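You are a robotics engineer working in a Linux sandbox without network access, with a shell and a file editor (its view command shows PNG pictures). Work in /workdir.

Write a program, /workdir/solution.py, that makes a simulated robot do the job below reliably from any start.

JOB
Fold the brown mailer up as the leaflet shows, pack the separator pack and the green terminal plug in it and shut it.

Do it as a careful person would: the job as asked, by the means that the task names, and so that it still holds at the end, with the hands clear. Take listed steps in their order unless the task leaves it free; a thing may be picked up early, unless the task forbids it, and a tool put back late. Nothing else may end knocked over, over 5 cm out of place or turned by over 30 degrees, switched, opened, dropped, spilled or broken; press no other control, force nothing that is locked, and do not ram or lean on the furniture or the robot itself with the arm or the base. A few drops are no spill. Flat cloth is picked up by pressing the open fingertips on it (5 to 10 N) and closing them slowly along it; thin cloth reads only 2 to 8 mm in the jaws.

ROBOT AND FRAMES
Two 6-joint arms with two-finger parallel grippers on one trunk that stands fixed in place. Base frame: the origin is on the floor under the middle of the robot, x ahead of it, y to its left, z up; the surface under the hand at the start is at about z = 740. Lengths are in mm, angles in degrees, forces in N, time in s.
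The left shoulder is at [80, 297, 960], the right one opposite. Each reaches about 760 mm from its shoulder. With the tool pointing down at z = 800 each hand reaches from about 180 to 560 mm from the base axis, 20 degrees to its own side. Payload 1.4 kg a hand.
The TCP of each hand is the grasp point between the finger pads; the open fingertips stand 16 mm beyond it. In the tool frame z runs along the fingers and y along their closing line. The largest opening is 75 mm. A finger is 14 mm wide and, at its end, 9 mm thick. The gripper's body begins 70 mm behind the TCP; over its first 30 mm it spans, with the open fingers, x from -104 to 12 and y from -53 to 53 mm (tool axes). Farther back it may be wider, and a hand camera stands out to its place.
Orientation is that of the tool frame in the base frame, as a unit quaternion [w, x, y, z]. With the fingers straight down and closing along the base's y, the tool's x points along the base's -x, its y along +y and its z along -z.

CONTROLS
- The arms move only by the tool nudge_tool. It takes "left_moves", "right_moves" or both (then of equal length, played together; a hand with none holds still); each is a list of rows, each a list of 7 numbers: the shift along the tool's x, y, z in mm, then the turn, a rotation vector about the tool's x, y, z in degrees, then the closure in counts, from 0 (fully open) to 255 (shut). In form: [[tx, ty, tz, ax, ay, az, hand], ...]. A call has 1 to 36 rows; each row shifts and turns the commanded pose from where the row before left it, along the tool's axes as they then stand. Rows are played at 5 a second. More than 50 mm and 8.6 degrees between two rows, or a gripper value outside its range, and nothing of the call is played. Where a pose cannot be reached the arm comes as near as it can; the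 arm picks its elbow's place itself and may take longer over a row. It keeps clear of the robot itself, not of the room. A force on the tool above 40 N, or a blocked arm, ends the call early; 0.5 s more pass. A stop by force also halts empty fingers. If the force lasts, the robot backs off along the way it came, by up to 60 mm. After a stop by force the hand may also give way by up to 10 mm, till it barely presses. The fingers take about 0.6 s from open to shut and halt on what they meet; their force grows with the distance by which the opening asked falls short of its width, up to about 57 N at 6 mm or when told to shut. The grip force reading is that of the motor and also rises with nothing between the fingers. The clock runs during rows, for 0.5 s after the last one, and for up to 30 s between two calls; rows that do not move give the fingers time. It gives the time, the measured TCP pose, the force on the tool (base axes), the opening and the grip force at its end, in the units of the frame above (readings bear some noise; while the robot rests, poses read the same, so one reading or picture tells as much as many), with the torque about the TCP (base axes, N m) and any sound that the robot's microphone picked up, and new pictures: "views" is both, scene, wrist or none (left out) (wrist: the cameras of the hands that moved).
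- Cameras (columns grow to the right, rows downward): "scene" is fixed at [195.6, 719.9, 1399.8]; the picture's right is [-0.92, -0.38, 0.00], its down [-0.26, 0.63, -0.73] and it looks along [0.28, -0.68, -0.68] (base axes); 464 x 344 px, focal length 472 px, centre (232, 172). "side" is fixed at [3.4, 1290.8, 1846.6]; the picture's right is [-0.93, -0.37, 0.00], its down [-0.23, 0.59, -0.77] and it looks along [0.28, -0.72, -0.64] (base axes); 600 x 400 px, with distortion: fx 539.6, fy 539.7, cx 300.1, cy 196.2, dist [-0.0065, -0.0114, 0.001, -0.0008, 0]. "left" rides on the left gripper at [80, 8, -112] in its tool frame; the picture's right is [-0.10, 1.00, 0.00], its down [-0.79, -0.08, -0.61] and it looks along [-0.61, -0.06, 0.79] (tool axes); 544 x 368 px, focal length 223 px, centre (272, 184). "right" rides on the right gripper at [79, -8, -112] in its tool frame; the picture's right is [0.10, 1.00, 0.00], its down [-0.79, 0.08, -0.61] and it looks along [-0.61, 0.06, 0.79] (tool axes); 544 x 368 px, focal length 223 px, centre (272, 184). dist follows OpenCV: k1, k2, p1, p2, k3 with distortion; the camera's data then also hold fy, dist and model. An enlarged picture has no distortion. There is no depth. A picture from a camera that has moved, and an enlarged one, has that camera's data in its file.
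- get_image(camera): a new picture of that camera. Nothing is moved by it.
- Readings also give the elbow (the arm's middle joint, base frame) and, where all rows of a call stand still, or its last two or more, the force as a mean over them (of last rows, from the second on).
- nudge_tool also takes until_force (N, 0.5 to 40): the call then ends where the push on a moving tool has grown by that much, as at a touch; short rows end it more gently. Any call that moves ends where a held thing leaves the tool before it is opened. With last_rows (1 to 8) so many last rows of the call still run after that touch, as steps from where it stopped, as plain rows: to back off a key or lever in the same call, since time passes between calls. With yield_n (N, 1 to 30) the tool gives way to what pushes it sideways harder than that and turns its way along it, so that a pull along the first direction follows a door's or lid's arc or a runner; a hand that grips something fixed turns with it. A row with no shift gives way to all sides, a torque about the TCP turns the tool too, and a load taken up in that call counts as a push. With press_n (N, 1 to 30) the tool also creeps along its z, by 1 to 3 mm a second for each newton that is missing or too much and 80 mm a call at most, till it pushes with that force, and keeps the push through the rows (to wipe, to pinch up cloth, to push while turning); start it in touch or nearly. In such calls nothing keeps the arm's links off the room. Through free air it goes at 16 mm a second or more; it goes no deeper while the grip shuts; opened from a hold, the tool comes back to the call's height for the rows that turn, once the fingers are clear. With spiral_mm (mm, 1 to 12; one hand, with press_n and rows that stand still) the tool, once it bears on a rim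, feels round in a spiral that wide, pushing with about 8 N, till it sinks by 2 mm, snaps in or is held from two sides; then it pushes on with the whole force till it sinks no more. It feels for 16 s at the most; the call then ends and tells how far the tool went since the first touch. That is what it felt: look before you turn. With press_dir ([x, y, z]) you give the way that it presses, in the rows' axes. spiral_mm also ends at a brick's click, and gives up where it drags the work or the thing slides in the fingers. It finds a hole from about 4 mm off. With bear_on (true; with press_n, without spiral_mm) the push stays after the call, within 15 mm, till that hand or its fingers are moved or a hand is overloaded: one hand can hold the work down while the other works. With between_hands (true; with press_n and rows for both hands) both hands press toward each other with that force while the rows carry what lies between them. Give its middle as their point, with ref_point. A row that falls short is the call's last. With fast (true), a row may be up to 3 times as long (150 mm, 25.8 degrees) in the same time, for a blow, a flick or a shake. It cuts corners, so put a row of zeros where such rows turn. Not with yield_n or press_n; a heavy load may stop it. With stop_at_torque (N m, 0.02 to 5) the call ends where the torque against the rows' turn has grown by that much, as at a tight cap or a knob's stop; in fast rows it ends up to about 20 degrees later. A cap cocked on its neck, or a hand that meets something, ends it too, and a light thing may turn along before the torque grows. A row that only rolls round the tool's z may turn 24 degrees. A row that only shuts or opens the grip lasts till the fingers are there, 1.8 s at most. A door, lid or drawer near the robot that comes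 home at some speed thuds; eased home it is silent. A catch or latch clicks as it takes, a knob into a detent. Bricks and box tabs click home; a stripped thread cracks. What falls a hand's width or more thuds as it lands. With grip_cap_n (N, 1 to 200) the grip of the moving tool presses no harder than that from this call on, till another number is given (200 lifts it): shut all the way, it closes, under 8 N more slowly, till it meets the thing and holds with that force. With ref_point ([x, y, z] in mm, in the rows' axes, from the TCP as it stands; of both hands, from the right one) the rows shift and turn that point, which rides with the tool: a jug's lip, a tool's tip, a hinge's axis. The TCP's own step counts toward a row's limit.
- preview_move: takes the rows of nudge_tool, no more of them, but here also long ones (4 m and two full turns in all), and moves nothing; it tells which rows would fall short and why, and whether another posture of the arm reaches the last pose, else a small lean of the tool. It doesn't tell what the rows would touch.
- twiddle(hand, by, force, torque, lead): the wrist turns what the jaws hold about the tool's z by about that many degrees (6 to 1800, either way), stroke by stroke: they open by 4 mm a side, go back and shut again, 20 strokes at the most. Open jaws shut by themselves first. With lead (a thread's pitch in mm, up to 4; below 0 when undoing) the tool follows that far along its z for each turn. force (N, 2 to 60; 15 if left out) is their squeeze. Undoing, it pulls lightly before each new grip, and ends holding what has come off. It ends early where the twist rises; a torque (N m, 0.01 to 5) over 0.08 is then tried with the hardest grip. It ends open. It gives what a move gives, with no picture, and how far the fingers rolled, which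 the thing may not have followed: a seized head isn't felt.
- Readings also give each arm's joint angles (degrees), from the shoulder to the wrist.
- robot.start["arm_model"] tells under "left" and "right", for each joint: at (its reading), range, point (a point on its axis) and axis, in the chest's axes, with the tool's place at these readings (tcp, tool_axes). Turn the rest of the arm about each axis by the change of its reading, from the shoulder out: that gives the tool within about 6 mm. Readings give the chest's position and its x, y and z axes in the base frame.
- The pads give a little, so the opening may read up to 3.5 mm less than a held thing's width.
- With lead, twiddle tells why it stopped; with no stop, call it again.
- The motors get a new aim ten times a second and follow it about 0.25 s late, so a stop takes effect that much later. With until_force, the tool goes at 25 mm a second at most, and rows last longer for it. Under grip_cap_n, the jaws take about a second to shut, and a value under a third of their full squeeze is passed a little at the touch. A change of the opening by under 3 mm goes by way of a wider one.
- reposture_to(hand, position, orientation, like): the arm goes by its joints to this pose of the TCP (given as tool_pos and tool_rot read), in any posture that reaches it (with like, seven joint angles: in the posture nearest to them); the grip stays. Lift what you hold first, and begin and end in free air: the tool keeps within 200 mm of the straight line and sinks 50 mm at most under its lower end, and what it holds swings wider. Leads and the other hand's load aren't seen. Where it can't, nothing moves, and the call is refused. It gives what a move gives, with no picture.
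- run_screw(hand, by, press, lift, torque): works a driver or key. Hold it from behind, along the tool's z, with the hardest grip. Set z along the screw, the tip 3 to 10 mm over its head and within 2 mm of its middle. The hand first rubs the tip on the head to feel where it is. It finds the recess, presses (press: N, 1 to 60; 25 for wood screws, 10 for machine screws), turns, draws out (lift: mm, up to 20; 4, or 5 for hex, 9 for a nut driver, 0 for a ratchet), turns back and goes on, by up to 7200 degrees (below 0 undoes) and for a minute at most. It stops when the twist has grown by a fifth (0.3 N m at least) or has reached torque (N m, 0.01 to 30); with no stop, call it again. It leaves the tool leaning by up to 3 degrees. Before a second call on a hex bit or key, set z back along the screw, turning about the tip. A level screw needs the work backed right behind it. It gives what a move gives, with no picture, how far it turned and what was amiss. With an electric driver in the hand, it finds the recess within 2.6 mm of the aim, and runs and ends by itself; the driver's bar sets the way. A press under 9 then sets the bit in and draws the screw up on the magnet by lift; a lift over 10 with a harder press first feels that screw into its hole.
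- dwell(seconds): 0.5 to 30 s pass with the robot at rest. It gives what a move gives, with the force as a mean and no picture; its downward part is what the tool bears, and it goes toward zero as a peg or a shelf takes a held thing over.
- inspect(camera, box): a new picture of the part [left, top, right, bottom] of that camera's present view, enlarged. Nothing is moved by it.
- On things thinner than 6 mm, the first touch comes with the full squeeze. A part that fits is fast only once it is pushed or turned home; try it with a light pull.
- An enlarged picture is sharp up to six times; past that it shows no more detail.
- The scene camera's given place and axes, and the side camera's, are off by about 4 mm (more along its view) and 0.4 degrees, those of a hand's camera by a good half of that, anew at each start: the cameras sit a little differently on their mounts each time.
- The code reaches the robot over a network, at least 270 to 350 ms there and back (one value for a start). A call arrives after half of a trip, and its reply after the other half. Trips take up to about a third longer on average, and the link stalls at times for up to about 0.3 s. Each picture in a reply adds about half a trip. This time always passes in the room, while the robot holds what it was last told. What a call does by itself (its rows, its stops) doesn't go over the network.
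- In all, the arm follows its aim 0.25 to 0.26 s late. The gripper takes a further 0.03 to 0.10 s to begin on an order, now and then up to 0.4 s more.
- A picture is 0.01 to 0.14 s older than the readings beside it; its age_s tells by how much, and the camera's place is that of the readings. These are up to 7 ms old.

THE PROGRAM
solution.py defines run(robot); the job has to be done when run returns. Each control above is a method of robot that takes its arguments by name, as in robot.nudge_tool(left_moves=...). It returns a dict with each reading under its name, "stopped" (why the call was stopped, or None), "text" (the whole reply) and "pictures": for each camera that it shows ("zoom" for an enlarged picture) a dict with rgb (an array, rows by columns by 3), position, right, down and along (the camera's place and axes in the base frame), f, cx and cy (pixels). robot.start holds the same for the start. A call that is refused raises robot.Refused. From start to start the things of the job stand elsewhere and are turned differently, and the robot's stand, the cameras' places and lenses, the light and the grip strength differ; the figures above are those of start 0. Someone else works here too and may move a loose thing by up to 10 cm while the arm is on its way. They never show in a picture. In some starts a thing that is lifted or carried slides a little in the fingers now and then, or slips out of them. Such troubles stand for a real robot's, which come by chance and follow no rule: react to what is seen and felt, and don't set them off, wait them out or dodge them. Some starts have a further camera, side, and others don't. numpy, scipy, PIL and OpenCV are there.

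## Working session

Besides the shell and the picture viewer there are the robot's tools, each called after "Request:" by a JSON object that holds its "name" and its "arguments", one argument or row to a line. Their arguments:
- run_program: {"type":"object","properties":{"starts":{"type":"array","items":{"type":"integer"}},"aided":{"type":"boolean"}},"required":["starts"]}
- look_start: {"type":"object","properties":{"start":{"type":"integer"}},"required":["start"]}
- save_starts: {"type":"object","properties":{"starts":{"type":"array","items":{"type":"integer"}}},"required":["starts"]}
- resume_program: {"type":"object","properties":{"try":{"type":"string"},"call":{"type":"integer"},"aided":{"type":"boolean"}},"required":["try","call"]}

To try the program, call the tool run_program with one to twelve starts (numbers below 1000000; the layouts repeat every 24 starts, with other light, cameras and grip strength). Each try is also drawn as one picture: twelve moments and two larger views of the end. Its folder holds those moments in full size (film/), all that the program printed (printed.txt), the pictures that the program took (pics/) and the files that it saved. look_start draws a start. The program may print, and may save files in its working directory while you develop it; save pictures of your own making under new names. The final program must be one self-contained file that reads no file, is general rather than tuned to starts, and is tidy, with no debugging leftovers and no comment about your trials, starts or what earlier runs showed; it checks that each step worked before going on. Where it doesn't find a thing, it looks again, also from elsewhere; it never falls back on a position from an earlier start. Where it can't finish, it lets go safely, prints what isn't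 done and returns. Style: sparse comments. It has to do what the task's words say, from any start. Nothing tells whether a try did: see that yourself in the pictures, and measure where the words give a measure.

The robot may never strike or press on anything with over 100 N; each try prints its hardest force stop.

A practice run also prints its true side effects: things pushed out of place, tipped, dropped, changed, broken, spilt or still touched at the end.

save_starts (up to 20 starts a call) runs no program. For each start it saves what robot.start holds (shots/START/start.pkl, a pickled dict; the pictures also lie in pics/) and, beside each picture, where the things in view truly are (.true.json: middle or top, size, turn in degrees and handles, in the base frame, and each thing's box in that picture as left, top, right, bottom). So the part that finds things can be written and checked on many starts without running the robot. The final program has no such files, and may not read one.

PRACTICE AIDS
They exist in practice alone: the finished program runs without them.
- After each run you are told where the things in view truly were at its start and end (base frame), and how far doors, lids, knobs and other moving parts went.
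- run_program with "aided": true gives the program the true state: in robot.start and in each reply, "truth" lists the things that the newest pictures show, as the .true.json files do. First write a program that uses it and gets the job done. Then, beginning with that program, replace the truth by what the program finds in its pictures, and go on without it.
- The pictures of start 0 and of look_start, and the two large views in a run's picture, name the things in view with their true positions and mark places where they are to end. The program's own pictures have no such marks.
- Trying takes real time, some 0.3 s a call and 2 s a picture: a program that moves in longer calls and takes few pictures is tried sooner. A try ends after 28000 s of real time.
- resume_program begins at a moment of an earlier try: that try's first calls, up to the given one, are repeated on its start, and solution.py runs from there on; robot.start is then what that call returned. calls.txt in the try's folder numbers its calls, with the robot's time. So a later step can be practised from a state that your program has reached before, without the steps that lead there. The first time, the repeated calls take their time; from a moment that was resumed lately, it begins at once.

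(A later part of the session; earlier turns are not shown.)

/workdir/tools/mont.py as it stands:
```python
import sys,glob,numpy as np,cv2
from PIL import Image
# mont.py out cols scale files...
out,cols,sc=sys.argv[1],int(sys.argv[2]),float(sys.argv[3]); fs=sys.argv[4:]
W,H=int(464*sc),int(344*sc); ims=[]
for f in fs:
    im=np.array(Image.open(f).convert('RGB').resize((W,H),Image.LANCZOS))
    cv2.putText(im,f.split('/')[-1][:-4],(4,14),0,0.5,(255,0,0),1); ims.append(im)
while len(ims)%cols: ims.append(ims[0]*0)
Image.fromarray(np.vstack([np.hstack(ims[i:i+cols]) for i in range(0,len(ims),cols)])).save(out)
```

```bash
cd /workdir && ls && cat lib.py && cat hand.py
```

```text
__pycache__
cal22.pkl
cal22_left.pkl
cal22_right.pkl
hand.py
lib.py
pics
runs
shots
solution.py
start0
tools
view
import numpy as np, json
from scipy.spatial.transform import Rotation as Rot
np.set_printoptions(precision=1,suppress=True,linewidth=200)
def rv(v): return Rot.from_rotvec(np.radians(v)).as_matrix()
def logr(R): return np.degrees(Rot.from_matrix(R).as_rotvec())
def quat(q): return Rot.from_quat([q[1],q[2],q[3],q[0]]).as_matrix()
def toquat(R):
    q=Rot.from_matrix(R).as_quat(); return [q[3],q[0],q[1],q[2]]
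DOWN=np.diag([-1.,1,-1])
def Rz(a): return rv([0,0,a])
def Rx(a): return rv([a,0,0])
def Ry(a): return rv([0,a,0])
def unit(v): v=np.asarray(v,float); return v/np.linalg.norm(v)
def project(pic,P):
    d=np.asarray(P,float)-pic['position']; z=d@pic['along']
    return np.stack([d@pic['right']/z*pic['f']+pic['cx'],d@pic['down']/z*pic['f']+pic['cy']],-1)
class Bot:
    def __init__(s,robot):
        s.r=robot; s.last=robot.start; s.cmd={}; s.grip={}; s.n=0
        for h in ('left','right'):
            s.cmd[h]=s.pose(h); s.grip[h]=int(np.clip(255*(1-s.last[h+'_grip_width']/75),0,255))
    def pose(s,h): return np.array(s.last[h+'_tool_pos']),quat(s.last[h+'_tool_rot'])
    def rows(s,h,pts,step,ang=8,grip=None):
        p,R=s.cmd[h]; out=[]; g=s.grip[h] if grip is None else grip
        for q,Q in pts:
            q=np.array(q,float); Q=R if Q is None else Q
            w=logr(R.T@Q); n=int(max(1,np.ceil(np.linalg.norm(q-p)/step),np.ceil(np.linalg.norm(w)/ang)))
            d=(q-p)/n
            for i in range(n):
                out.append([*map(float,R.T@d),*map(float,w/n),g]); R=R@rv(w/n)
            p=q
        s.cmd[h]=(p,R); s.grip[h]=g
        return out
    def go(s,h,p,R=None,step=30,grip=None,wait=0,**k):
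        return s.path(h,[(p,R)],step,grip,wait,**k)
    def path(s,h,pts,step=30,grip=None,wait=0,**k):
        rows=s.rows(h,pts,step,grip=grip)+[[0]*6+[s.grip[h]]]*wait
        for i in range(0,len(rows),36):
            s.last=s.r.nudge_tool(**{h+'_moves':rows[i:i+36]},**k); s.n+=1
            if s.last['stopped']: print('STOP',s.n,s.last['stopped']); break
        return s.last
    def show(s,h,tag=''):
        p,R=s.pose(h); c,C=s.cmd[h]
        print(s.n,tag,h[0],'t',s.last['time_s'],'p',p,'p-c',p-c,'dR',logr(R@C.T),'F',np.array(s.last[h+'_force']),'w',s.last[h+'_grip_width'],'q',np.array(s.last[h+'_joint angles'])[[0,1,3,4,5,6]].round())
    def zoom(s,P,r,cam='scene'):
        pic=s.r.start['pictures'][cam] if cam not in getattr(s,'cams',{}) else s.cams[cam]
        c=project(pic,P); k=r*pic['f']/((np.array(P)-pic['position'])@pic['along']); H,W=pic['rgb'].shape[:2]
        kx=k*W/H; x=np.clip(c[0],kx,W-kx); y=np.clip(c[1],k,H-k)
        s.n+=1
        return s.r.inspect(camera=cam,box=[int(max(0,x-kx)),int(max(0,y-k)),int(min(W,x+kx)),int(min(H,y+k))])
def truth(r): return {t['name'].replace('brown mailer ',''):t for t in r.get('truth',[])}
def angles(r):
    T=truth(r); m=T.get('brown mailer',{})
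    return str((m.get('centre'),m.get('yaw'),m.get('tilt')))+' '+' '.join(f"{''.join(w[0] for w in n.split())}={t['now']:.0f}" for n,t in sorted(T.items()) if 'now' in t and abs(t['now'])>0.5)

SIGN={'left':np.array([-1,1,1,1,1,1.]),'right':np.array([1,1,1,1,-1,-1.])}
QZ=np.array([0,0,90,90,90,0.])
LO=np.array([-148,-88,2,-88,2,-118.]); HI=np.array([173,118,175,88,178,118.])
AX=np.array([[0,0,1],[0,1,0],[0,1,0],[0,1,0],[1,0,0],[0,0,1.]])
PT=np.array([[0,0,0],[20,0,960],[20,0,1224],[265,0,1284],[265,0,1210],[265,0,1210.]])
TCP0=np.array([221,0,1043.7])
FOOT={'left':np.array([60,300,0.]),'right':np.array([60,-300,0.])}
def fk(h,q,full=False):
    a=(np.asarray(q)-QZ)*SIGN[h]; R=np.eye(3); t=FOOT[h].copy(); ps=[];ax=[]
    for i in range(6):
        ps.append(R@PT[i]+t); ax.append(R@AX[i]*SIGN[h][i])
        Q=rv(AX[i]*a[i]); t=t+R@(PT[i]-Q@PT[i]); R=R@Q
    if full: return R@TCP0+t,R@DOWN,np.array(ps),np.array(ax)
    return R@TCP0+t,R@DOWN
def ik(h,p,R):
    G=R@DOWN; W=np.asarray(p)-FOOT[h]+G@(PT[4]-TCP0)
    a1=np.degrees(np.arctan2(W[1],W[0])); M=Rz(-a1)@G
    b,a5,a6=Rot.from_matrix(M).as_euler('YXZ',degrees=True)
    r=np.hypot(W[0],W[1])+74*np.sin(np.radians(b))-20; z=W[2]+74*np.cos(np.radians(b))-960
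    L1,L2=264,np.hypot(245,60); c=(r*r+z*z-L1*L1-L2*L2)/(2*L1*L2)
    e=np.arccos(np.clip(c,-1,1))
    a2=np.degrees(np.arctan2(r,z)-np.arctan2(L2*np.sin(e),L1+L2*np.cos(e)))
    a3=np.degrees(e-np.arctan2(245,60))
    q=np.array([a1,a2,a3,b-a2-a3,a5,a6])*SIGN[h]+QZ
    return q,min((q-LO).min(),(HI-q).min(),np.degrees(e)-12 if c<1 else -12-100*(c-1))
def joints(r,h): return np.array(r[h+'_joint angles'])[[0,1,3,4,5,6]]

def grav(h,q):
    p,R,ps,ax=fk(h,q,True)
    pts=[((ps[1]+ps[2])/2,1.3,2),((ps[2]+ps[3])/2,1.0,3),((ps[3]+ps[4])/2,.45,4),(ps[4]+R@[0,0,20],.4,5),(p+R@[-35,0,-95],.7,6)]
    tau=np.zeros(6)
    for c,m,n in pts:
        for j in range(n): tau[j]+=ax[j]@np.cross(c-ps[j],[0,0,-9.81*m])/1000
    return tau
KP=np.array([80,80,80,10,10,10.])
FRIC=np.array([.32,1.1,.55,.6,.7,.47])
class Ctl:
    """true-space control with friction feed-forward; points are fingertip poses (tip = TCP + 16 z)"""
    def __init__(s,robot,cal,cmd=None):
        s.r=robot; s.last=robot.start; s.cal=cal; s.cmd={}; s.grip={}; s.aim={}; s.side={}; s.F={}; s.q={}
        for h in SIGN:
            s.cmd[h]=(np.array(s.last[h+'_tool_pos']),quat(s.last[h+'_tool_rot']))
            s.grip[h]=int(np.clip(255*(1-s.last[h+'_grip_width']/75),0,255)); s.aim[h]=s.tip(h); s.side[h]=np.zeros(6); s.F[h]=np.zeros(3); s.q[h]=s.readq(h)
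        s.pre=True; s.at={h:np.zeros(3) for h in SIGN}; s.n=0; s.ff={h:1 for h in SIGN}
    def state(s): return dict(cmd=dict(s.cmd),grip=dict(s.grip),aim=dict(s.aim),side=dict(s.side),F=dict(s.F),q=dict(s.q),last={k:v for k,v in s.last.items() if k!='pictures'})
    def mark(s,name):
        import pickle; pickle.dump(s.state(),open(f'mark_{name}.pkl','wb')); print('MARK',name,'call',s.n)
    def err(s,h,q):
        x=s.cal[h]; return x[:6]+x[12:18]*grav(h,q)+x[24:30]*(q-[40,30,100,35,90,0])/57.3
    def readq(s,h): return ik(h,np.array(s.last[h+'_tool_pos']),quat(s.last[h+'_tool_rot']))[0]
    def tip(s,h):
        q=s.readq(h); p,R=fk(h,q+s.err(h,q)); return p+R@[0,0,16],R
    def rows(s,h,poses):
        out=[]; p,R=s.cmd[h]
        for P,Q,g,F in poses:
            qt,m=ik(h,P-Q@[0,0,16],Q); q=qt-s.err(h,qt); q=qt-s.err(h,q)
            s.side[h]=np.clip(s.side[h]+(q-s.q[h])/.25,-1,1); s.q[h]=q
            _,_,ps,ax=fk(h,qt,True)
            qc=q+s.ff[h]*s.side[h]*FRIC+np.degrees(np.einsum('ij,ij->i',ax,np.cross(P+Q@s.at[h]-ps,F))/1000/KP)
            if m<0 or (qc>HI-1).any() or (qc<LO+1).any(): raise RuntimeError(f'LIMIT {h} {P} {qc} {m}')
            p2,R2=fk(h,np.clip(qc,LO+1.5,HI-1.5))
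            out.append([*map(float,R.T@(p2-p)),*map(float,logr(R.T@R2)),int(g)]); p,R=p2,R2
        s.cmd[h]=(p,R); return out
    def lerp(s,h,pts,step,ang=5.5):
        p,R=s.aim[h]; g=s.grip[h]; F=s.F[h]; out=[]
        for pt in pts:
            P=np.array(pt[0],float) if pt[0] is not None else p; Q=pt[1] if len(pt)>1 and pt[1] is not None else R
            G=pt[2] if len(pt)>2 and pt[2] is not None else g; F2=np.array(pt[3],float) if len(pt)>3 else np.zeros(3)
            w=logr(R.T@Q); n=int(max(1,np.ceil(np.linalg.norm(P-p)/step),np.ceil(np.linalg.norm(w)/ang),np.ceil(np.linalg.norm(F2-F)/4)))
            for i in range(1,n+1): t=i/n; out.append((p+(P-p)*t,R@rv(w*t),G,F+(F2-F)*t))
            p,R,g,F=P,Q,G,F2
        s.aim[h]=(p,R); s.grip[h]=g; s.F[h]=F
        return out
    def move(s,step=25,wait=0,left=None,right=None,**k):
        seq={h:s.lerp(h,pts,step) for h,pts in (('left',left),('right',right)) if pts is not None}
        n=max(map(len,seq.values()))+wait
        rows={h+'_moves':s.rows(h,v+[v[-1]]*(n-len(v))) for h,v in seq.items()}
        for i in range(0,n,36):
            if s.pre:
                t=s.r.preview_move(**{a:v[i:i+36] for a,v in rows.items()})['text']; s.n+=1
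                if 'fall short' in t: raise RuntimeError(t)
            s.last=s.r.nudge_tool(**{a:v[i:i+36] for a,v in rows.items()},**k); s.n+=1
            if s.last['stopped']: raise RuntimeError(s.last['stopped'])
        extra=[l for l in s.last['text'].split('\n') if not l.startswith(('left','right','time','chest','stops so'))]
        if extra: print('   >>',extra)
        for h in seq:
            e=logr(s.tip(h)[1]@s.aim[h][1].T); d=s.tip(h)[0]-s.aim[h][0]
            if np.linalg.norm(e)>9 or np.linalg.norm(d)>40: raise RuntimeError(f'{h} off {d} {e} call {s.n}')
    def go(s,h,*pts,**k): s.move(**{h:list(pts)},**k)
    def show(s,h,tag='',B=None):
        p,R=s.tip(h); c,C=s.aim[h]; T=np.eye(3) if B is None else B.R.T
        print(tag,h[0],'t',s.last['time_s'],'p',p if B is None else B.inv(p),'e',T@(p-c),'dR',T@logr(R@C.T),'F',T@np.array(s.last[h+'_force']),'w',s.last[h+'_grip_width'])
    def zoom(s,P,r,cam='scene',tag=''):
        if not hasattr(s,'cams'):
            import pickle; s.cams=pickle.load(open(f'/workdir/shots/{s.start}/start.pkl','rb'))['pictures']
        pic=s.cams[cam]
        c=project(pic,P); k=r*pic['f']/((np.array(P)-pic['position'])@pic['along']); H,W=pic['rgb'].shape[:2]
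        kx=k*W/H; x=np.clip(c[0],kx,W-kx); y=np.clip(c[1],k,H-k); s.n+=1
        r=s.r.inspect(camera=cam,box=[int(max(0,x-kx)),int(max(0,y-k)),int(min(W,x+kx)),int(min(H,y+k))])
        print('  Z',s.n,tag,angles(r)); return r
    def pic(s,cam,tag=''):
        s.n+=1; r=s.r.get_image(camera=cam); print('  P',s.n,tag,angles(r)); return r
class Frame:
    def __init__(s,c,yaw): s.c=np.array([c[0],c[1],740.]); s.R=Rz(yaw); s.yaw=yaw
    def __call__(s,*p): return s.c+s.R@np.array(p if len(p)==3 else p[0],float)
    def inv(s,p): return s.R.T@(p-s.c)
    def hand(s,cam,lean=0,toward=0):
        """cam: azimuth (box frame) of the camera side; the body leans by lean toward azimuth toward"""
        return s.R@Rz(toward)@Ry(lean)@Rz(cam-toward+180)@DOWN
def _raw(s,h,qs,**k):
    p,R=s.cmd[h]; out=[]
    for q in qs:
        p2,R2=fk(h,q); out.append([*map(float,R.T@(p2-p)),*map(float,logr(R.T@R2)),int(s.grip[h])]); p,R=p2,R2
    s.cmd[h]=(p,R); s.last=s.r.nudge_tool(**{h+'_moves':out},**k); s.n+=1
Ctl.raw=_raw

def _settle(s,h,tol=1.5,n=4,w=(1,1,1)):
    for i in range(n):
        e=s.tip(h)[0]-s.aim[h][0]
        if np.linalg.norm(e*w)<tol: break
        q=s.readq(h); qc=ik(h,*s.cmd[h])[0]; d=s.q[h]-q; on=np.abs(d)>.17
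        s.raw(h,[np.where(on,s.q[h]+np.sign(d)*np.maximum(FRIC,np.sign(d)*(qc-q)-np.abs(d)+.2),q+.5*(qc-q))])
        s.side[h]=np.where(on,np.sign(d),s.side[h])
    return i
Ctl.settle=_settle
from lib import *
from scipy.spatial import cKDTree, ConvexHull
def boxv(x,y,z): return np.array([(a,b,c) for a in x for b in y for c in z],float)
def cylv(c,ax,r,l0,l1,n=12):
    ax=unit(ax); u=unit(np.cross(ax,[.3,.5,.8])); v=np.cross(ax,u)
    return np.array([c+ax*l+r*(u*np.cos(a)+v*np.sin(a)) for l in (l0,l1) for a in np.arange(n)*2*np.pi/n])
def finger_parts():
    tip=np.array([(6,0,16),(-5,0,16),(6,4,16),(-5,4,16),(8,0,-10),(-27,0,-10),(8,9,-10),(-27,8,-10)],float)
    mid=np.array([(8,0,-10),(-27,0,-10),(8,9,-10),(-27,8,-10),(10,0,-45),(-58,0,-45),(10,26,-45),(-58,14,-45)],float)
    top=np.array([(10,0,-45),(-58,0,-45),(10,26,-45),(-58,14,-45),(11,0,-68),(-92,0,-60),(-92,0,-68),(11,32,-58),(11,32,-68),(-92,18,-60),(-92,18,-68)],float)
    return [tip,mid,top]
def hand_parts(h,w):
    P={}
    for s in (1,-1):
        for i,f in enumerate(finger_parts()): P[f'f{i}{"+-"[s<0]}']=(f+[0,w/2,0])*[1,s,1]
    P['body']=boxv((-104,12),(-53,53),(-100,-70)); P['motor']=cylv(np.array([-44.,0,0]),[0,0,1],29,-195,-100)
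    P['lug']=boxv((-102,-72),(-16,16),(-125,-100))
    cy=8 if h=='left' else -8
    P['cam']=boxv((-13,13),(-13,13),(-24,0))@Ry(-37.6).T+[80,cy,-112]; P['stick']=boxv((-5,80),(cy-4,cy+4),(-128,-120))
    return P
def surf(V,step=5):
    out=[]
    for t in V[ConvexHull(V).simplices]:
        n=int(max(np.linalg.norm(t-np.roll(t,1,0),axis=1))/step)+1
        i,j=np.mgrid[:n+1,:n+1]; m=i+j<=n; a,b=i[m]/n,j[m]/n
        out.append(t[0]+a[:,None]*(t[1]-t[0])+b[:,None]*(t[2]-t[0]))
    out=np.vstack(out); return out[np.unique(np.round(out/(step*.6)),axis=0,return_index=True)[1]]
_c={}
def cloud(h,p,R,w=0,arm=True):
    if (h,w) not in _c:
        P=hand_parts(h,w); S={k:surf(v) for k,v in P.items()}; _c[h,w]=np.vstack(list(S.values())),np.concatenate([[k]*len(v) for k,v in S.items()])
    X,L=_c[h,w]; X=X@R.T+p
    if arm:
        q=ik(h,p,R)[0]; _,_,ps,ax=fk(h,q,True); a5=ax[4]*SIGN[h][4]
        for n,V in (('j5',cylv(ps[4],a5,30,28,75)),('j4',cylv(ps[3],ax[3],32,-35,35)),('l4',cylv(ps[4]+a5*50,ps[3]-ps[4],28,0,85)),('fore',cylv(ps[3],ps[2]+unit(np.cross(ps[3]-ps[2],ax[3]))*60-ps[3],28,0,250))):
            S=surf(V,9); X=np.vstack([X,S]); L=np.r_[L,[n]*len(S)]
    return X,L
def gap(A,B):
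    d,i=cKDTree(A[0]).query(B[0]); j=np.argmin(d); return d[j],A[1][i[j]],B[1][j]
```

```bash
cd /workdir && cat solution.py && cat tools/calib0.py && cat tools/calib1.py && cat tools/last.sh && ls runs start0 start0/pics shots/22
```

```text
import sys,time,pickle; sys.path.insert(0,'/workdir')
from lib import *
def run(robot):
    c=Ctl(robot,{h:pickle.load(open(f'/workdir/cal22_{h}.pkl','rb')) for h in SIGN}); c.start=22; c.pre=False
    B=Frame([365,-53.3],-98.0); h='right'
    c.move(left=[(B(-260,0,150),)],right=[(B(30,-50,80),B.R@Rz(180)@DOWN)],views='wrist')
    for l0,n,cap,cap2,pre in ((20,28,10,20,-1.5),(20,28,20,20,-1.5),(0,28,10,20,-1.5),(35,28,10,20,-1.5),(20,28,10,10,-1.5),(20,28,20,26,-3),(20,28,10,20,-1.5),(20,28,20,20,-1.5),(0,28,10,20,-1.5),(35,28,10,20,-1.5),(20,28,10,10,-1.5),(20,28,20,26,-3)):
        u=20
        def H(a,l): return B.R@Rx(-a)@Ry(l)@Rz(180)@DOWN
        sg=np.sign((H(0,0)@[0,1,0])@(B.R@[0,-1,0]))
        def R(z,a,l,w,g,F=(0,0,0)): return (B(u,-38,z)-H(a,l)@[0,-sg*w/2,0]+B.R@Rx(-a)@[0,0,5.5*abs(np.sin(np.radians(l)))],H(a,l),g,B.R@np.array(F,float))
        def st():
            p,Q=c.tip(h); w=c.last['right_grip_width']; T=truth(c.last); m=T['brown mailer']; b=Frame(m['centre'],m['yaw'])
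            a=b.inv(p+Q@[0,sg*w/2,0]); f=b.inv(p+Q@[0,-sg*w/2,0])
            return f"n{-a[1]-113:+.1f} f{-f[1]-53.4:+.0f} dz{a[2]-f[2]:+.1f} g{c.last['right_grip_force']:.0f} F{c.last['right_force'][2]:.0f} A{T['front wall']['now']:.1f}"
        c.ff[h]=1; N=(0,0,-n); c.at[h]=np.array([0,-sg*12,0])
        c.go(h,R(20,pre,l0,75,0),R(5,pre,l0,75,0),step=15,wait=1,grip_cap_n=200); c.settle(h,n=1)
        c.ff[h]=0
        c.go(h,R(1,pre,l0,75,0,N),wait=1); o=[st()]
        c.go(h,R(1,pre,l0,72,255,N),wait=5,grip_cap_n=cap); o.append(st())
        w=c.last['right_grip_width']; c.at[h]=np.array([0,-sg*30,0])
        c.go(h,*[R(1,a,l0,w,255,N) for a in (0,2,6,11)],grip_cap_n=cap2,wait=1); o.append(st())
        c.go(h,R(1,11,l0,75,0,N),wait=2,grip_cap_n=200); c.go(h,R(20,0,l0,75,0)); o.append(st().split()[-1])
        print((l0,n,cap,cap2,pre),' | '.join(o))
        m=truth(c.last)['brown mailer']; B=Frame(m['centre'],m['yaw'])
import sys,pickle,cv2; sys.path.insert(0,'/workdir')
from lib import *
from PIL import Image
from scipy.optimize import least_squares
from scipy.ndimage import map_coordinates
half=[(0,-102),(5.5,-103.5),(9.5,-107.5),(11,-113),(83.4,-113),(83.4,-111.3),(108,-109.7),(132.7,-96),(132.7,-59),(129,-55.3),(129,-54),(145.9,-54),(145.9,-51.3),(208.8,-48.8),(208.8,48.8),(145.9,51.3),(145.9,54),(129,54),(129,55.3),(132.7,59),(132.7,96),(108,109.7),(83.4,111.3),(84,115),(95,120),(103,126),(112,135),(121,146),(129.4,159),(129.4,194.5),(77.8,212.5),(77.8,218),(73.5,218),(73.5,249),(71.5,258.5),(66.5,266),(59,270.5),(51,272),(0,272)]
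poly=np.array(half+[(-x,y) for x,y in half[-2:0:-1]])
pts=[];tan=[]
for a,b in zip(poly,np.roll(poly,-1,0)):
    L=np.linalg.norm(b-a)
    if L<7: continue
    for t in np.linspace(0,1,int(L/4)+2)[1:-1]:
        p=a+(b-a)*t
        if abs(p[0])>200 and 15<abs(p[1])<41: continue
        pts.append([*p,0]); tan.append([*(b-a)/L,0])
pts=np.array(pts);tan=np.array(tan)
def fit(pic,c,yaw,dbg=None):
    rgb=pic['rgb'].astype(float); ch=(rgb[...,0]-rgb[...,2])/(rgb.sum(2)+20); lum=rgb.mean(2)
    P=pts@Rz(yaw).T+c; Tn=tan@Rz(yaw).T
    C0=np.array([pic['right'],pic['down'],pic['along']]).T
    def cam(x):
        C=rv(x[3:6])@C0; return dict(position=pic['position']+x[:3],right=C[:,0],down=C[:,1],along=C[:,2],f=pic['f'],cx=pic['cx'],cy=pic['cy'])
    x=np.zeros(6); H,W=ch.shape
    for rad in (30,20,12,6,4,3):
        k=cam(x); u=project(k,P); t=project(k,P+Tn)-u; t/=np.linalg.norm(t,axis=1)[:,None]; n=np.stack([-t[:,1],t[:,0]],1)
        s=np.arange(-rad-2,rad+2.1,.5); S=u[:,None]+n[:,None]*s[None,:,None]-.5
        v=map_coordinates(ch,[S[...,1],S[...,0]],order=1,mode='nearest'); l=map_coordinates(lum,[S[...,1],S[...,0]],order=1,mode='nearest')
        g=v[:,:-6]-v[:,6:]; g=np.where((l[:,6:]>l[:,:-6]),g,0)
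        j=np.argmax(g-0.0005*np.abs(s[3:-3]),1); ar=np.arange(len(j))
        ok=(g[ar,j]>.07)&(u[:,0]>3)&(u[:,0]<W-3)&(u[:,1]>3)&(u[:,1]<H-3)&((P-k['position'])@k['along']>20)
        gl=np.diff(l,axis=1); idx=np.clip(j[:,None]+np.arange(-1,7)[None],0,gl.shape[1]-1); w=np.maximum(gl[ar[:,None],idx],0)**2+1e-9
        off=(w*(s[idx]+.25)).sum(1)/w.sum(1)
        m=(u+n*off[:,None])[ok]
        f=lambda x: np.r_[((project(cam(x),P[ok])-m)*n[ok]).sum(1),x[:3]*.03,x[3:]*.03]
        r=least_squares(f,x,loss='cauchy',f_scale=rad/6); x=r.x
    if dbg is not None:
        im=cv2.resize(pic['rgb'],None,fx=2,fy=2)
        for p in project(cam(x),P[ok]): cv2.circle(im,tuple(np.round(p*2).astype(int)),1,(255,0,0),-1)
        dbg.append(im)
    return cam(x),x,ok.sum(),np.median(np.abs(r.fun[:-6]))
if __name__=='__main__':
  log=pickle.load(open('runs/005_start22/log.pkl','rb')); out=[];dbg=[]
  for i,(h,kind,P,R,r) in enumerate(log):
    if kind!='pic': continue
    pic=r['pictures'][h]; rd=log[i-1][4]
    k,x,n,res=fit(pic,np.array([365,-53.3,741.5]),-98.0,dbg)
    p=np.array(rd[h+'_tool_pos']); Rr=quat(rd[h+'_tool_rot']); q=joints(rd,h)
    D=rv(x[3:]); tip=p+Rr@[0,0,16]; tt=D@(tip-pic['position'])+k['position']
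    qt=ik(h,D@(p-pic['position'])+k['position'],D@Rr)[0]
    print(h,q.round(),'n',n,f'{res:.2f}','dcam',x[:3],'rot',x[3:],'dtip',tt-tip,'dq',qt-ik(h,p,Rr)[0])
    out.append((h,q,p,Rr,pic['position'],x))
  pickle.dump(out,open('cal22.pkl','wb'))
  Image.fromarray(np.vstack([np.hstack([dbg[0],dbg[5]]),np.hstack([dbg[13],dbg[16]])])).save('view/a.png')
import sys,pickle; sys.path.insert(0,'/workdir')
from lib import *
from scipy.optimize import least_squares
np.set_printoptions(precision=2)
D=pickle.load(open('cal22.pkl','rb'))
log=pickle.load(open('runs/005_start22/log.pkl','rb'))
cmds=[(h,P,R) for h,k,P,R,r in log if k=='pic']
def grav(h,q):
    p,R,ps,ax=fk(h,q,True)
    pts=[((ps[1]+ps[2])/2,1.3,2),((ps[2]+ps[3])/2,1.0,3),((ps[3]+ps[4])/2,.45,4),(ps[4]+R@[0,0,20],.4,5),(p+R@[-35,0,-95],.7,6)]
    tau=np.zeros(6)
    for c,m,n in pts:
        for j in range(n): tau[j]+=ax[j]@np.cross(c-ps[j],[0,0,-9.81*m])/1000
    return tau
for h in ('left','right'):
  d=[(x,c) for x,c in zip(D,cmds) if x[0]==h]
  for mode in (3,):
    def res(x,show=False):
        out=[]
        for (_,q,p,R,cp,e),(_,P,Rc) in d:
            q=ik(h,p,R)[0]; qc=ik(h,P,Rc)[0]; tau=grav(h,q)
            qt=q+x[:6]
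            if mode>=1: qt=qt+x[12:18]*tau
            if mode>=2: qt=qt+x[18:24]*np.tanh((qc-q)/.3)
            if mode==3: qt=qt+x[24:30]*(q-[40,30,100,35,90,0])/57.3
            p2,R2=fk(h,qt); cl=R.T@(cp-p)
            Rm=rv(e[3:])@R@rv(x[9:12]).T; pm=cp+e[:3]-Rm@(cl+x[6:9])
            out.append(np.r_[(pm+Rm@[0,0,16]-p2-R2@[0,0,16]),logr(Rm@R2.T)*3])
        if show: return np.array(out)
        return np.r_[np.ravel(out),x[:6]/3,x[6:9]/2,x[9:12]/.25,x[12:18]/1,x[18:24]/.5,x[24:30]/2]
    r=least_squares(res,np.zeros(30)); x=r.x; o=res(x,True)
    print(h,mode,'off',x[:6],'cam',x[6:12],'flex',x[12:18],'back',x[18:],'rms',o.std(0))
  print(o)
  pickle.dump(x,open(f'cal22_{h}.pkl','wb'))
#!/bin/bash
# montage of the last run's pictures: last.sh cols scale [skip] [count]
cd /workdir; d=${D:-$(ls -d runs/*|tail -1)}; python3 tools/mont.py view/a.png ${1:-4} ${2:-1} $(ls $d/pics/*.png | grep -v /000_ | tail -n +${3:-1} | head -${4:-16}); date +%T
runs:
003_start7
004_start0
005_start22
006_start22
007_start22
008_start22
009_start22
010_start22
011_start22
012_start22
013_start22
014_start22
015_start22
016_start22
017_start22
018_start22
019_start22
020_start22
021_start22
022_start22
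023_start22
024_start22
024_start3
025_start22
026_start22
027_start22
028_start22
029_start22
030_start22

shots/22:
pics
start.pkl

start0:
pics

start0/pics:
000_left.json
000_left.png
000_right.json
000_right.png
000_scene.json
000_scene.png
000_side.json
000_side.png
```

View /workdir/start0/pics/000_scene.png

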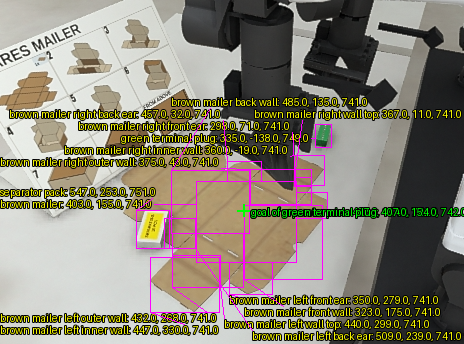

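```bash
cd /workdir && ls -la view pics | head -60; cat shots/22/pics/*scene*.true.json | head -150; cat tools/mont.py
```

```text
pics:
total 8
drwxr-xr-x 2 agent agent 4096 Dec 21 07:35 .
drwxr-xr-x 9 agent agent 4096 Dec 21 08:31 ..

view:
total 9264
drwxr-xr-x 2 agent agent    4096 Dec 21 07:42 .
drwxr-xr-x 9 agent agent    4096 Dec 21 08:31 ..
-rw-r--r-- 1 agent agent  954615 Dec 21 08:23 a.png
-rw-r--r-- 1 agent agent 1502977 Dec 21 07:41 b.png
-rw-r--r-- 1 agent agent 1879738 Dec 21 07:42 rect.png
-rw-r--r-- 1 agent agent 2532411 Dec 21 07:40 s1.png
-rw-r--r-- 1 agent agent 2599858 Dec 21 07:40 s2.png
{"time_s": 0.0, "things": [{"name": "brown mailer", "centre": [365.0, -53.0, 741.0], "size": [171.0, 107.0, 2.0], "yaw": -98.0, "tilt": 0, "foot_top_z": [740.0, 742.0], "box": [150, 222, 214, 300]}, {"name": "separator pack", "centre": [488.0, 231.0, 749.0], "size": [72.0, 44.0, 18.0], "yaw": 111.0, "tilt": 0, "foot_top_z": [740.0, 758.0], "box": [177, 139, 208, 166]}, {"name": "brown mailer inside", "top": [369.0, -54.0, 742.0], "size": [132.0, 81.0], "yaw": -98.0}, {"name": "green terminal plug", "centre": [605.0, -225.0, 749.0], "size": [61.0, 24.0, 18.0], "yaw": -74.0, "tilt": 0, "foot_top_z": [740.0, 758.0], "box": [303, 271, 333, 303]}, {"name": "brown mailer left front ear", "centre": [298.0, 64.0, 741.0], "handles": [[305.0, 81.0, 741.0]], "moves": "turns", "axis": [0.99, -0.14, 0.0], "pivot": [293.0, 41.0, 741.0], "now": -0.0, "shut_open": [90.0, 0.0], "box": [124, 215, 150, 237]}, {"name": "brown mailer left wall top", "centre": [385.0, 94.0, 741.0], "moves": "turns", "axis": [0.99, -0.14, 0.0], "pivot": [385.0, 91.0, 741.0], "now": 0.0, "shut_open": [90.0, 0.0], "box": [148, 200, 191, 210]}, {"name": "brown mailer left outer wall", "centre": [381.0, 62.0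, 741.0], "moves": "turns", "axis": [0.99, -0.14, 0.0], "pivot": [377.0, 32.0, 741.0], "now": -0.0, "shut_open": [90.0, 0.0], "box": [147, 202, 197, 231]}, {"name": "brown mailer left inner wall", "centre": [389.0, 125.0, 741.0], "handles": [[392.0, 147.0, 741.0]], "moves": "turns", "axis": [0.99, -0.14, 0.0], "pivot": [385.0, 96.0, 741.0], "now": 0.0, "shut_open": [90.0, 0.0], "box": [146, 182, 191, 209]}, {"name": "brown mailer front wall", "centre": [283.0, -42.0, 741.0], "moves": "turns", "axis": [0.14, 0.99, 0.0], "pivot": [312.0, -46.0, 741.0], "now": 0.0, "shut_open": [90.0, 0.0], "box": [124, 232, 162, 306]}, {"name": "brown mailer left back ear", "centre": [461.0, 42.0, 741.0], "handles": [[459.0, 60.0, 741.0]], "moves": "turns", "axis": [0.99, -0.14, 0.0], "pivot": [459.0, 18.0, 741.0], "now": 0.0, "shut_open": [90.0, 0.0], "box": [195, 203, 222, 223]}, {"name": "brown mailer back wall", "centre": [448.0, -64.0, 741.0], "moves": "turns", "axis": [-0.14, -0.99, 0.0], "pivot": [418.0, -60.0, 741.0], "now": -0.0, "shut_open": [90.0, 0.0], "box": [198, 218, 241, 287]}, {"name": "brown mailer left lid wing", "centre": [544.0, 23.0, 741.0], "handles": [[558.0, 43.0, 741.0]], "moves": "turns", "axis": [0.99, -0.14, 0.0], "pivot": [539.0, 1.0, 741.0], "now": 0.0, "shut_open": [90.0, 0.0], "box": [224, 196, 265, 219]}, {"name": "brown mailer right front ear", "centre": [269.0, -148.0, 741.0], "handles": [[271.0, -166.0, 741.0]], "moves": "turns", "axis": [-0.99, 0.14, 0.0], "pivot": [270.0, -124.0, 741.0], "now": -0.0, "shut_open": [90.0, 0.0], "box": [133, 299, 164, 327]}, {"name": "brown mailer right outer wall", "centre": [349.0, -168.0, 741.0], "moves": "turns", "axis": [-0.99, 0.14, 0.0], "pivot": [353.0, -138.0, 741.0], "now": -0.0, "shut_open": [90.0, 0.0], "box":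 [162, 288, 221, 328]}, {"name": "brown mailer lid", "centre": [529.0, -76.0, 741.0], "moves": "turns", "axis": [-0.14, -0.99, 0.0], "pivot": [477.0, -68.0, 741.0], "now": -0.0, "shut_open": [90.0, 0.0], "box": [224, 211, 288, 279]}, {"name": "brown mailer right inner wall", "centre": [340.0, -231.0, 741.0], "handles": [[337.0, -253.0, 741.0]], "moves": "turns", "axis": [-0.99, 0.14, 0.0], "pivot": [344.0, -202.0, 741.0], "now": 0.0, "shut_open": [90.0, 0.0], "box": [168, 318, 224, 344]}]}import sys,glob,numpy as np,cv2
from PIL import Image
# mont.py out cols scale files...
out,cols,sc=sys.argv[1],int(sys.argv[2]),float(sys.argv[3]); fs=sys.argv[4:]
W,H=int(464*sc),int(344*sc); ims=[]
for f in fs:
    im=np.array(Image.open(f).convert('RGB').resize((W,H),Image.LANCZOS))
    cv2.putText(im,f.split('/')[-1][:-4],(4,14),0,0.5,(255,0,0),1); ims.append(im)
while len(ims)%cols: ims.append(ims[0]*0)
Image.fromarray(np.vstack([np.hstack(ims[i:i+cols]) for i in range(0,len(ims),cols)])).save(out)
```

```bash
cd /workdir && ls runs/003_start7/pics runs/004_start0/pics; python3 -c "
from PIL import Image
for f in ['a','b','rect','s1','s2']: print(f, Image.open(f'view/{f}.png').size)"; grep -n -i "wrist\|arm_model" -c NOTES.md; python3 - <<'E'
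import pickle
d=pickle.load(open('shots/22/start.pkl','rb'))
print(d.keys()); print(d['text'][:3000] if 'text' in d else '')
print({k:{a:(b if a!='rgb' else b.shape) for a,b in v.items()} for k,v in d['pictures'].items()})
E
```

```text
runs/003_start7/pics:
000_left.json
000_left.png
000_right.json
000_right.png
000_scene.json
000_scene.png
000_side.json
000_side.png
001_zoom.json
001_zoom.png
002_zoom.json
002_zoom.png
003_zoom.json
003_zoom.png
004_zoom.json
004_zoom.png
005_zoom.json
005_zoom.png
006_zoom.json
006_zoom.png
007_zoom.json
007_zoom.png
008_zoom.json
008_zoom.png
009_zoom.json
009_zoom.png
010_zoom.json
010_zoom.png

runs/004_start0/pics:
000_left.json
000_left.png
000_right.json
000_right.png
000_scene.json
000_scene.png
000_side.json
000_side.png
029_zoom.json
029_zoom.png
030_zoom.json
030_zoom.png
034_zoom.json
034_zoom.png
035_zoom.json
035_zoom.png
038_zoom.json
038_zoom.png
039_zoom.json
039_zoom.png
043_zoom.json
043_zoom.png
044_zoom.json
044_zoom.png
048_zoom.json
048_zoom.png
049_zoom.json
049_zoom.png
050_left.json
050_left.png
a (1112, 618)
b (1856, 1376)
rect (1800, 1720)
s1 (1856, 1032)
s2 (1856, 1032)
3
dict_keys(['stopped', 'text', 'time_s', 'left_tool_pos', 'left_tool_rot', 'left_force', 'left_wrist_torque', 'left_grip_width', 'left_grip_force', 'left_joint angles', 'left_elbow', 'right_tool_pos', 'right_tool_rot', 'right_force', 'right_wrist_torque', 'right_grip_width', 'right_grip_force', 'right_joint angles', 'right_elbow', 'chest position', 'chest axes', 'pictures', 'arm_model'])
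time_s: 0.0
left_tool_pos: [320.7, 85.0, 951.0]
left_tool_rot: [0.0, 0.006, 1.0, -0.006]
left_force: [0.4, -0.1, 0.2]
left_wrist_torque: [-0.03, -0.02, -0.01]
left_grip_width: 74.9
left_grip_force: 0.2
left_joint angles: [35.0, 22.2, 0.0, 84.5, 72.9, 89.4, 34.4]
left_elbow: [161.2, 230.9, 1204.4]
right_tool_pos: [252.0, -476.5, 975.1]
right_tool_rot: [-0.001, 0.004, 1.0, 0.0]
right_force: [0.2, -0.4, 0.6]
right_wrist_torque: [0.02, -0.03, 0.0]
right_grip_width: 75.0
right_grip_force: 0.2
right_joint angles: [-36.8, 5.1, 0.0, 100.4, 74.6, 90.1, -36.3]
right_elbow: [95.3, -326.4, 1220.0]
chest position: [0.0, 0.1, 960.1]
chest axes: [[1.0, -0.0002, 0.0], [0.0002, 1.0, 0.0], [0.0, 0.0, 1.0]]
{'scene': {'position': array([ 266.2, -585.5, 1629.8]), 'right': array([ 0.9287, -0.3707,  0.    ]), 'down': array([-0.2793, -0.6996, -0.6577]), 'along': array([ 0.2438,  0.6108, -0.7533]), 'f': 472.6, 'cx': 232.0, 'cy': 172.0, 'age_s': 0.044, 'rgb': (344, 464, 3)}, 'right': {'position': array([ 173.1, -483.8, 1087.1]), 'right': array([-8.770e-02,  9.961e-01,  6.000e-04]), 'down': array([0.7892, 0.0691, 0.6102]), 'along': array([ 0.6078,  0.0539, -0.7923]), 'f': 222.9, 'cx': 272.0, 'cy': 184.0, 'age_s': 0.014, 'rgb': (368, 544, 3)}, 'left': {'position': array([ 241.4,   95.1, 1063.3]), 'right': array([ 0.1096,  0.9939, -0.0114]), 'down': array([ 0.7865, -0.0796,  0.6125]), 'along': array([ 0.6078, -0.0761, -0.7904]), 'f': 222.9, 'cx': 272.0, 'cy': 184.0, 'age_s': 0.016, 'rgb': (368, 544, 3)}, 'side': {'position': array([  148.5, -1004.2,  2240.8]), 'right': array([ 0.9685, -0.249 ,  0.    ]), 'down': array([-0.2032, -0.7904, -0.5779]), 'along': array([ 0.1439,  0.5597, -0.8161]), 'f': 539.6, 'cx': 300.1, 'cy': 196.2, 'fy': 539.7, 'dist': array([-0.0065, -0.0114,  0.001 , -0.0008,  0.    ]),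 'model': 'radial', 'age_s': 0.044, 'rgb': (400, 600, 3)}}
```

```bash
cd /workdir && python3 tools/mont.py view/a.png 3 1.2 runs/003_start7/pics/00[1-9]_zoom.png
```

```text
(no output)
```

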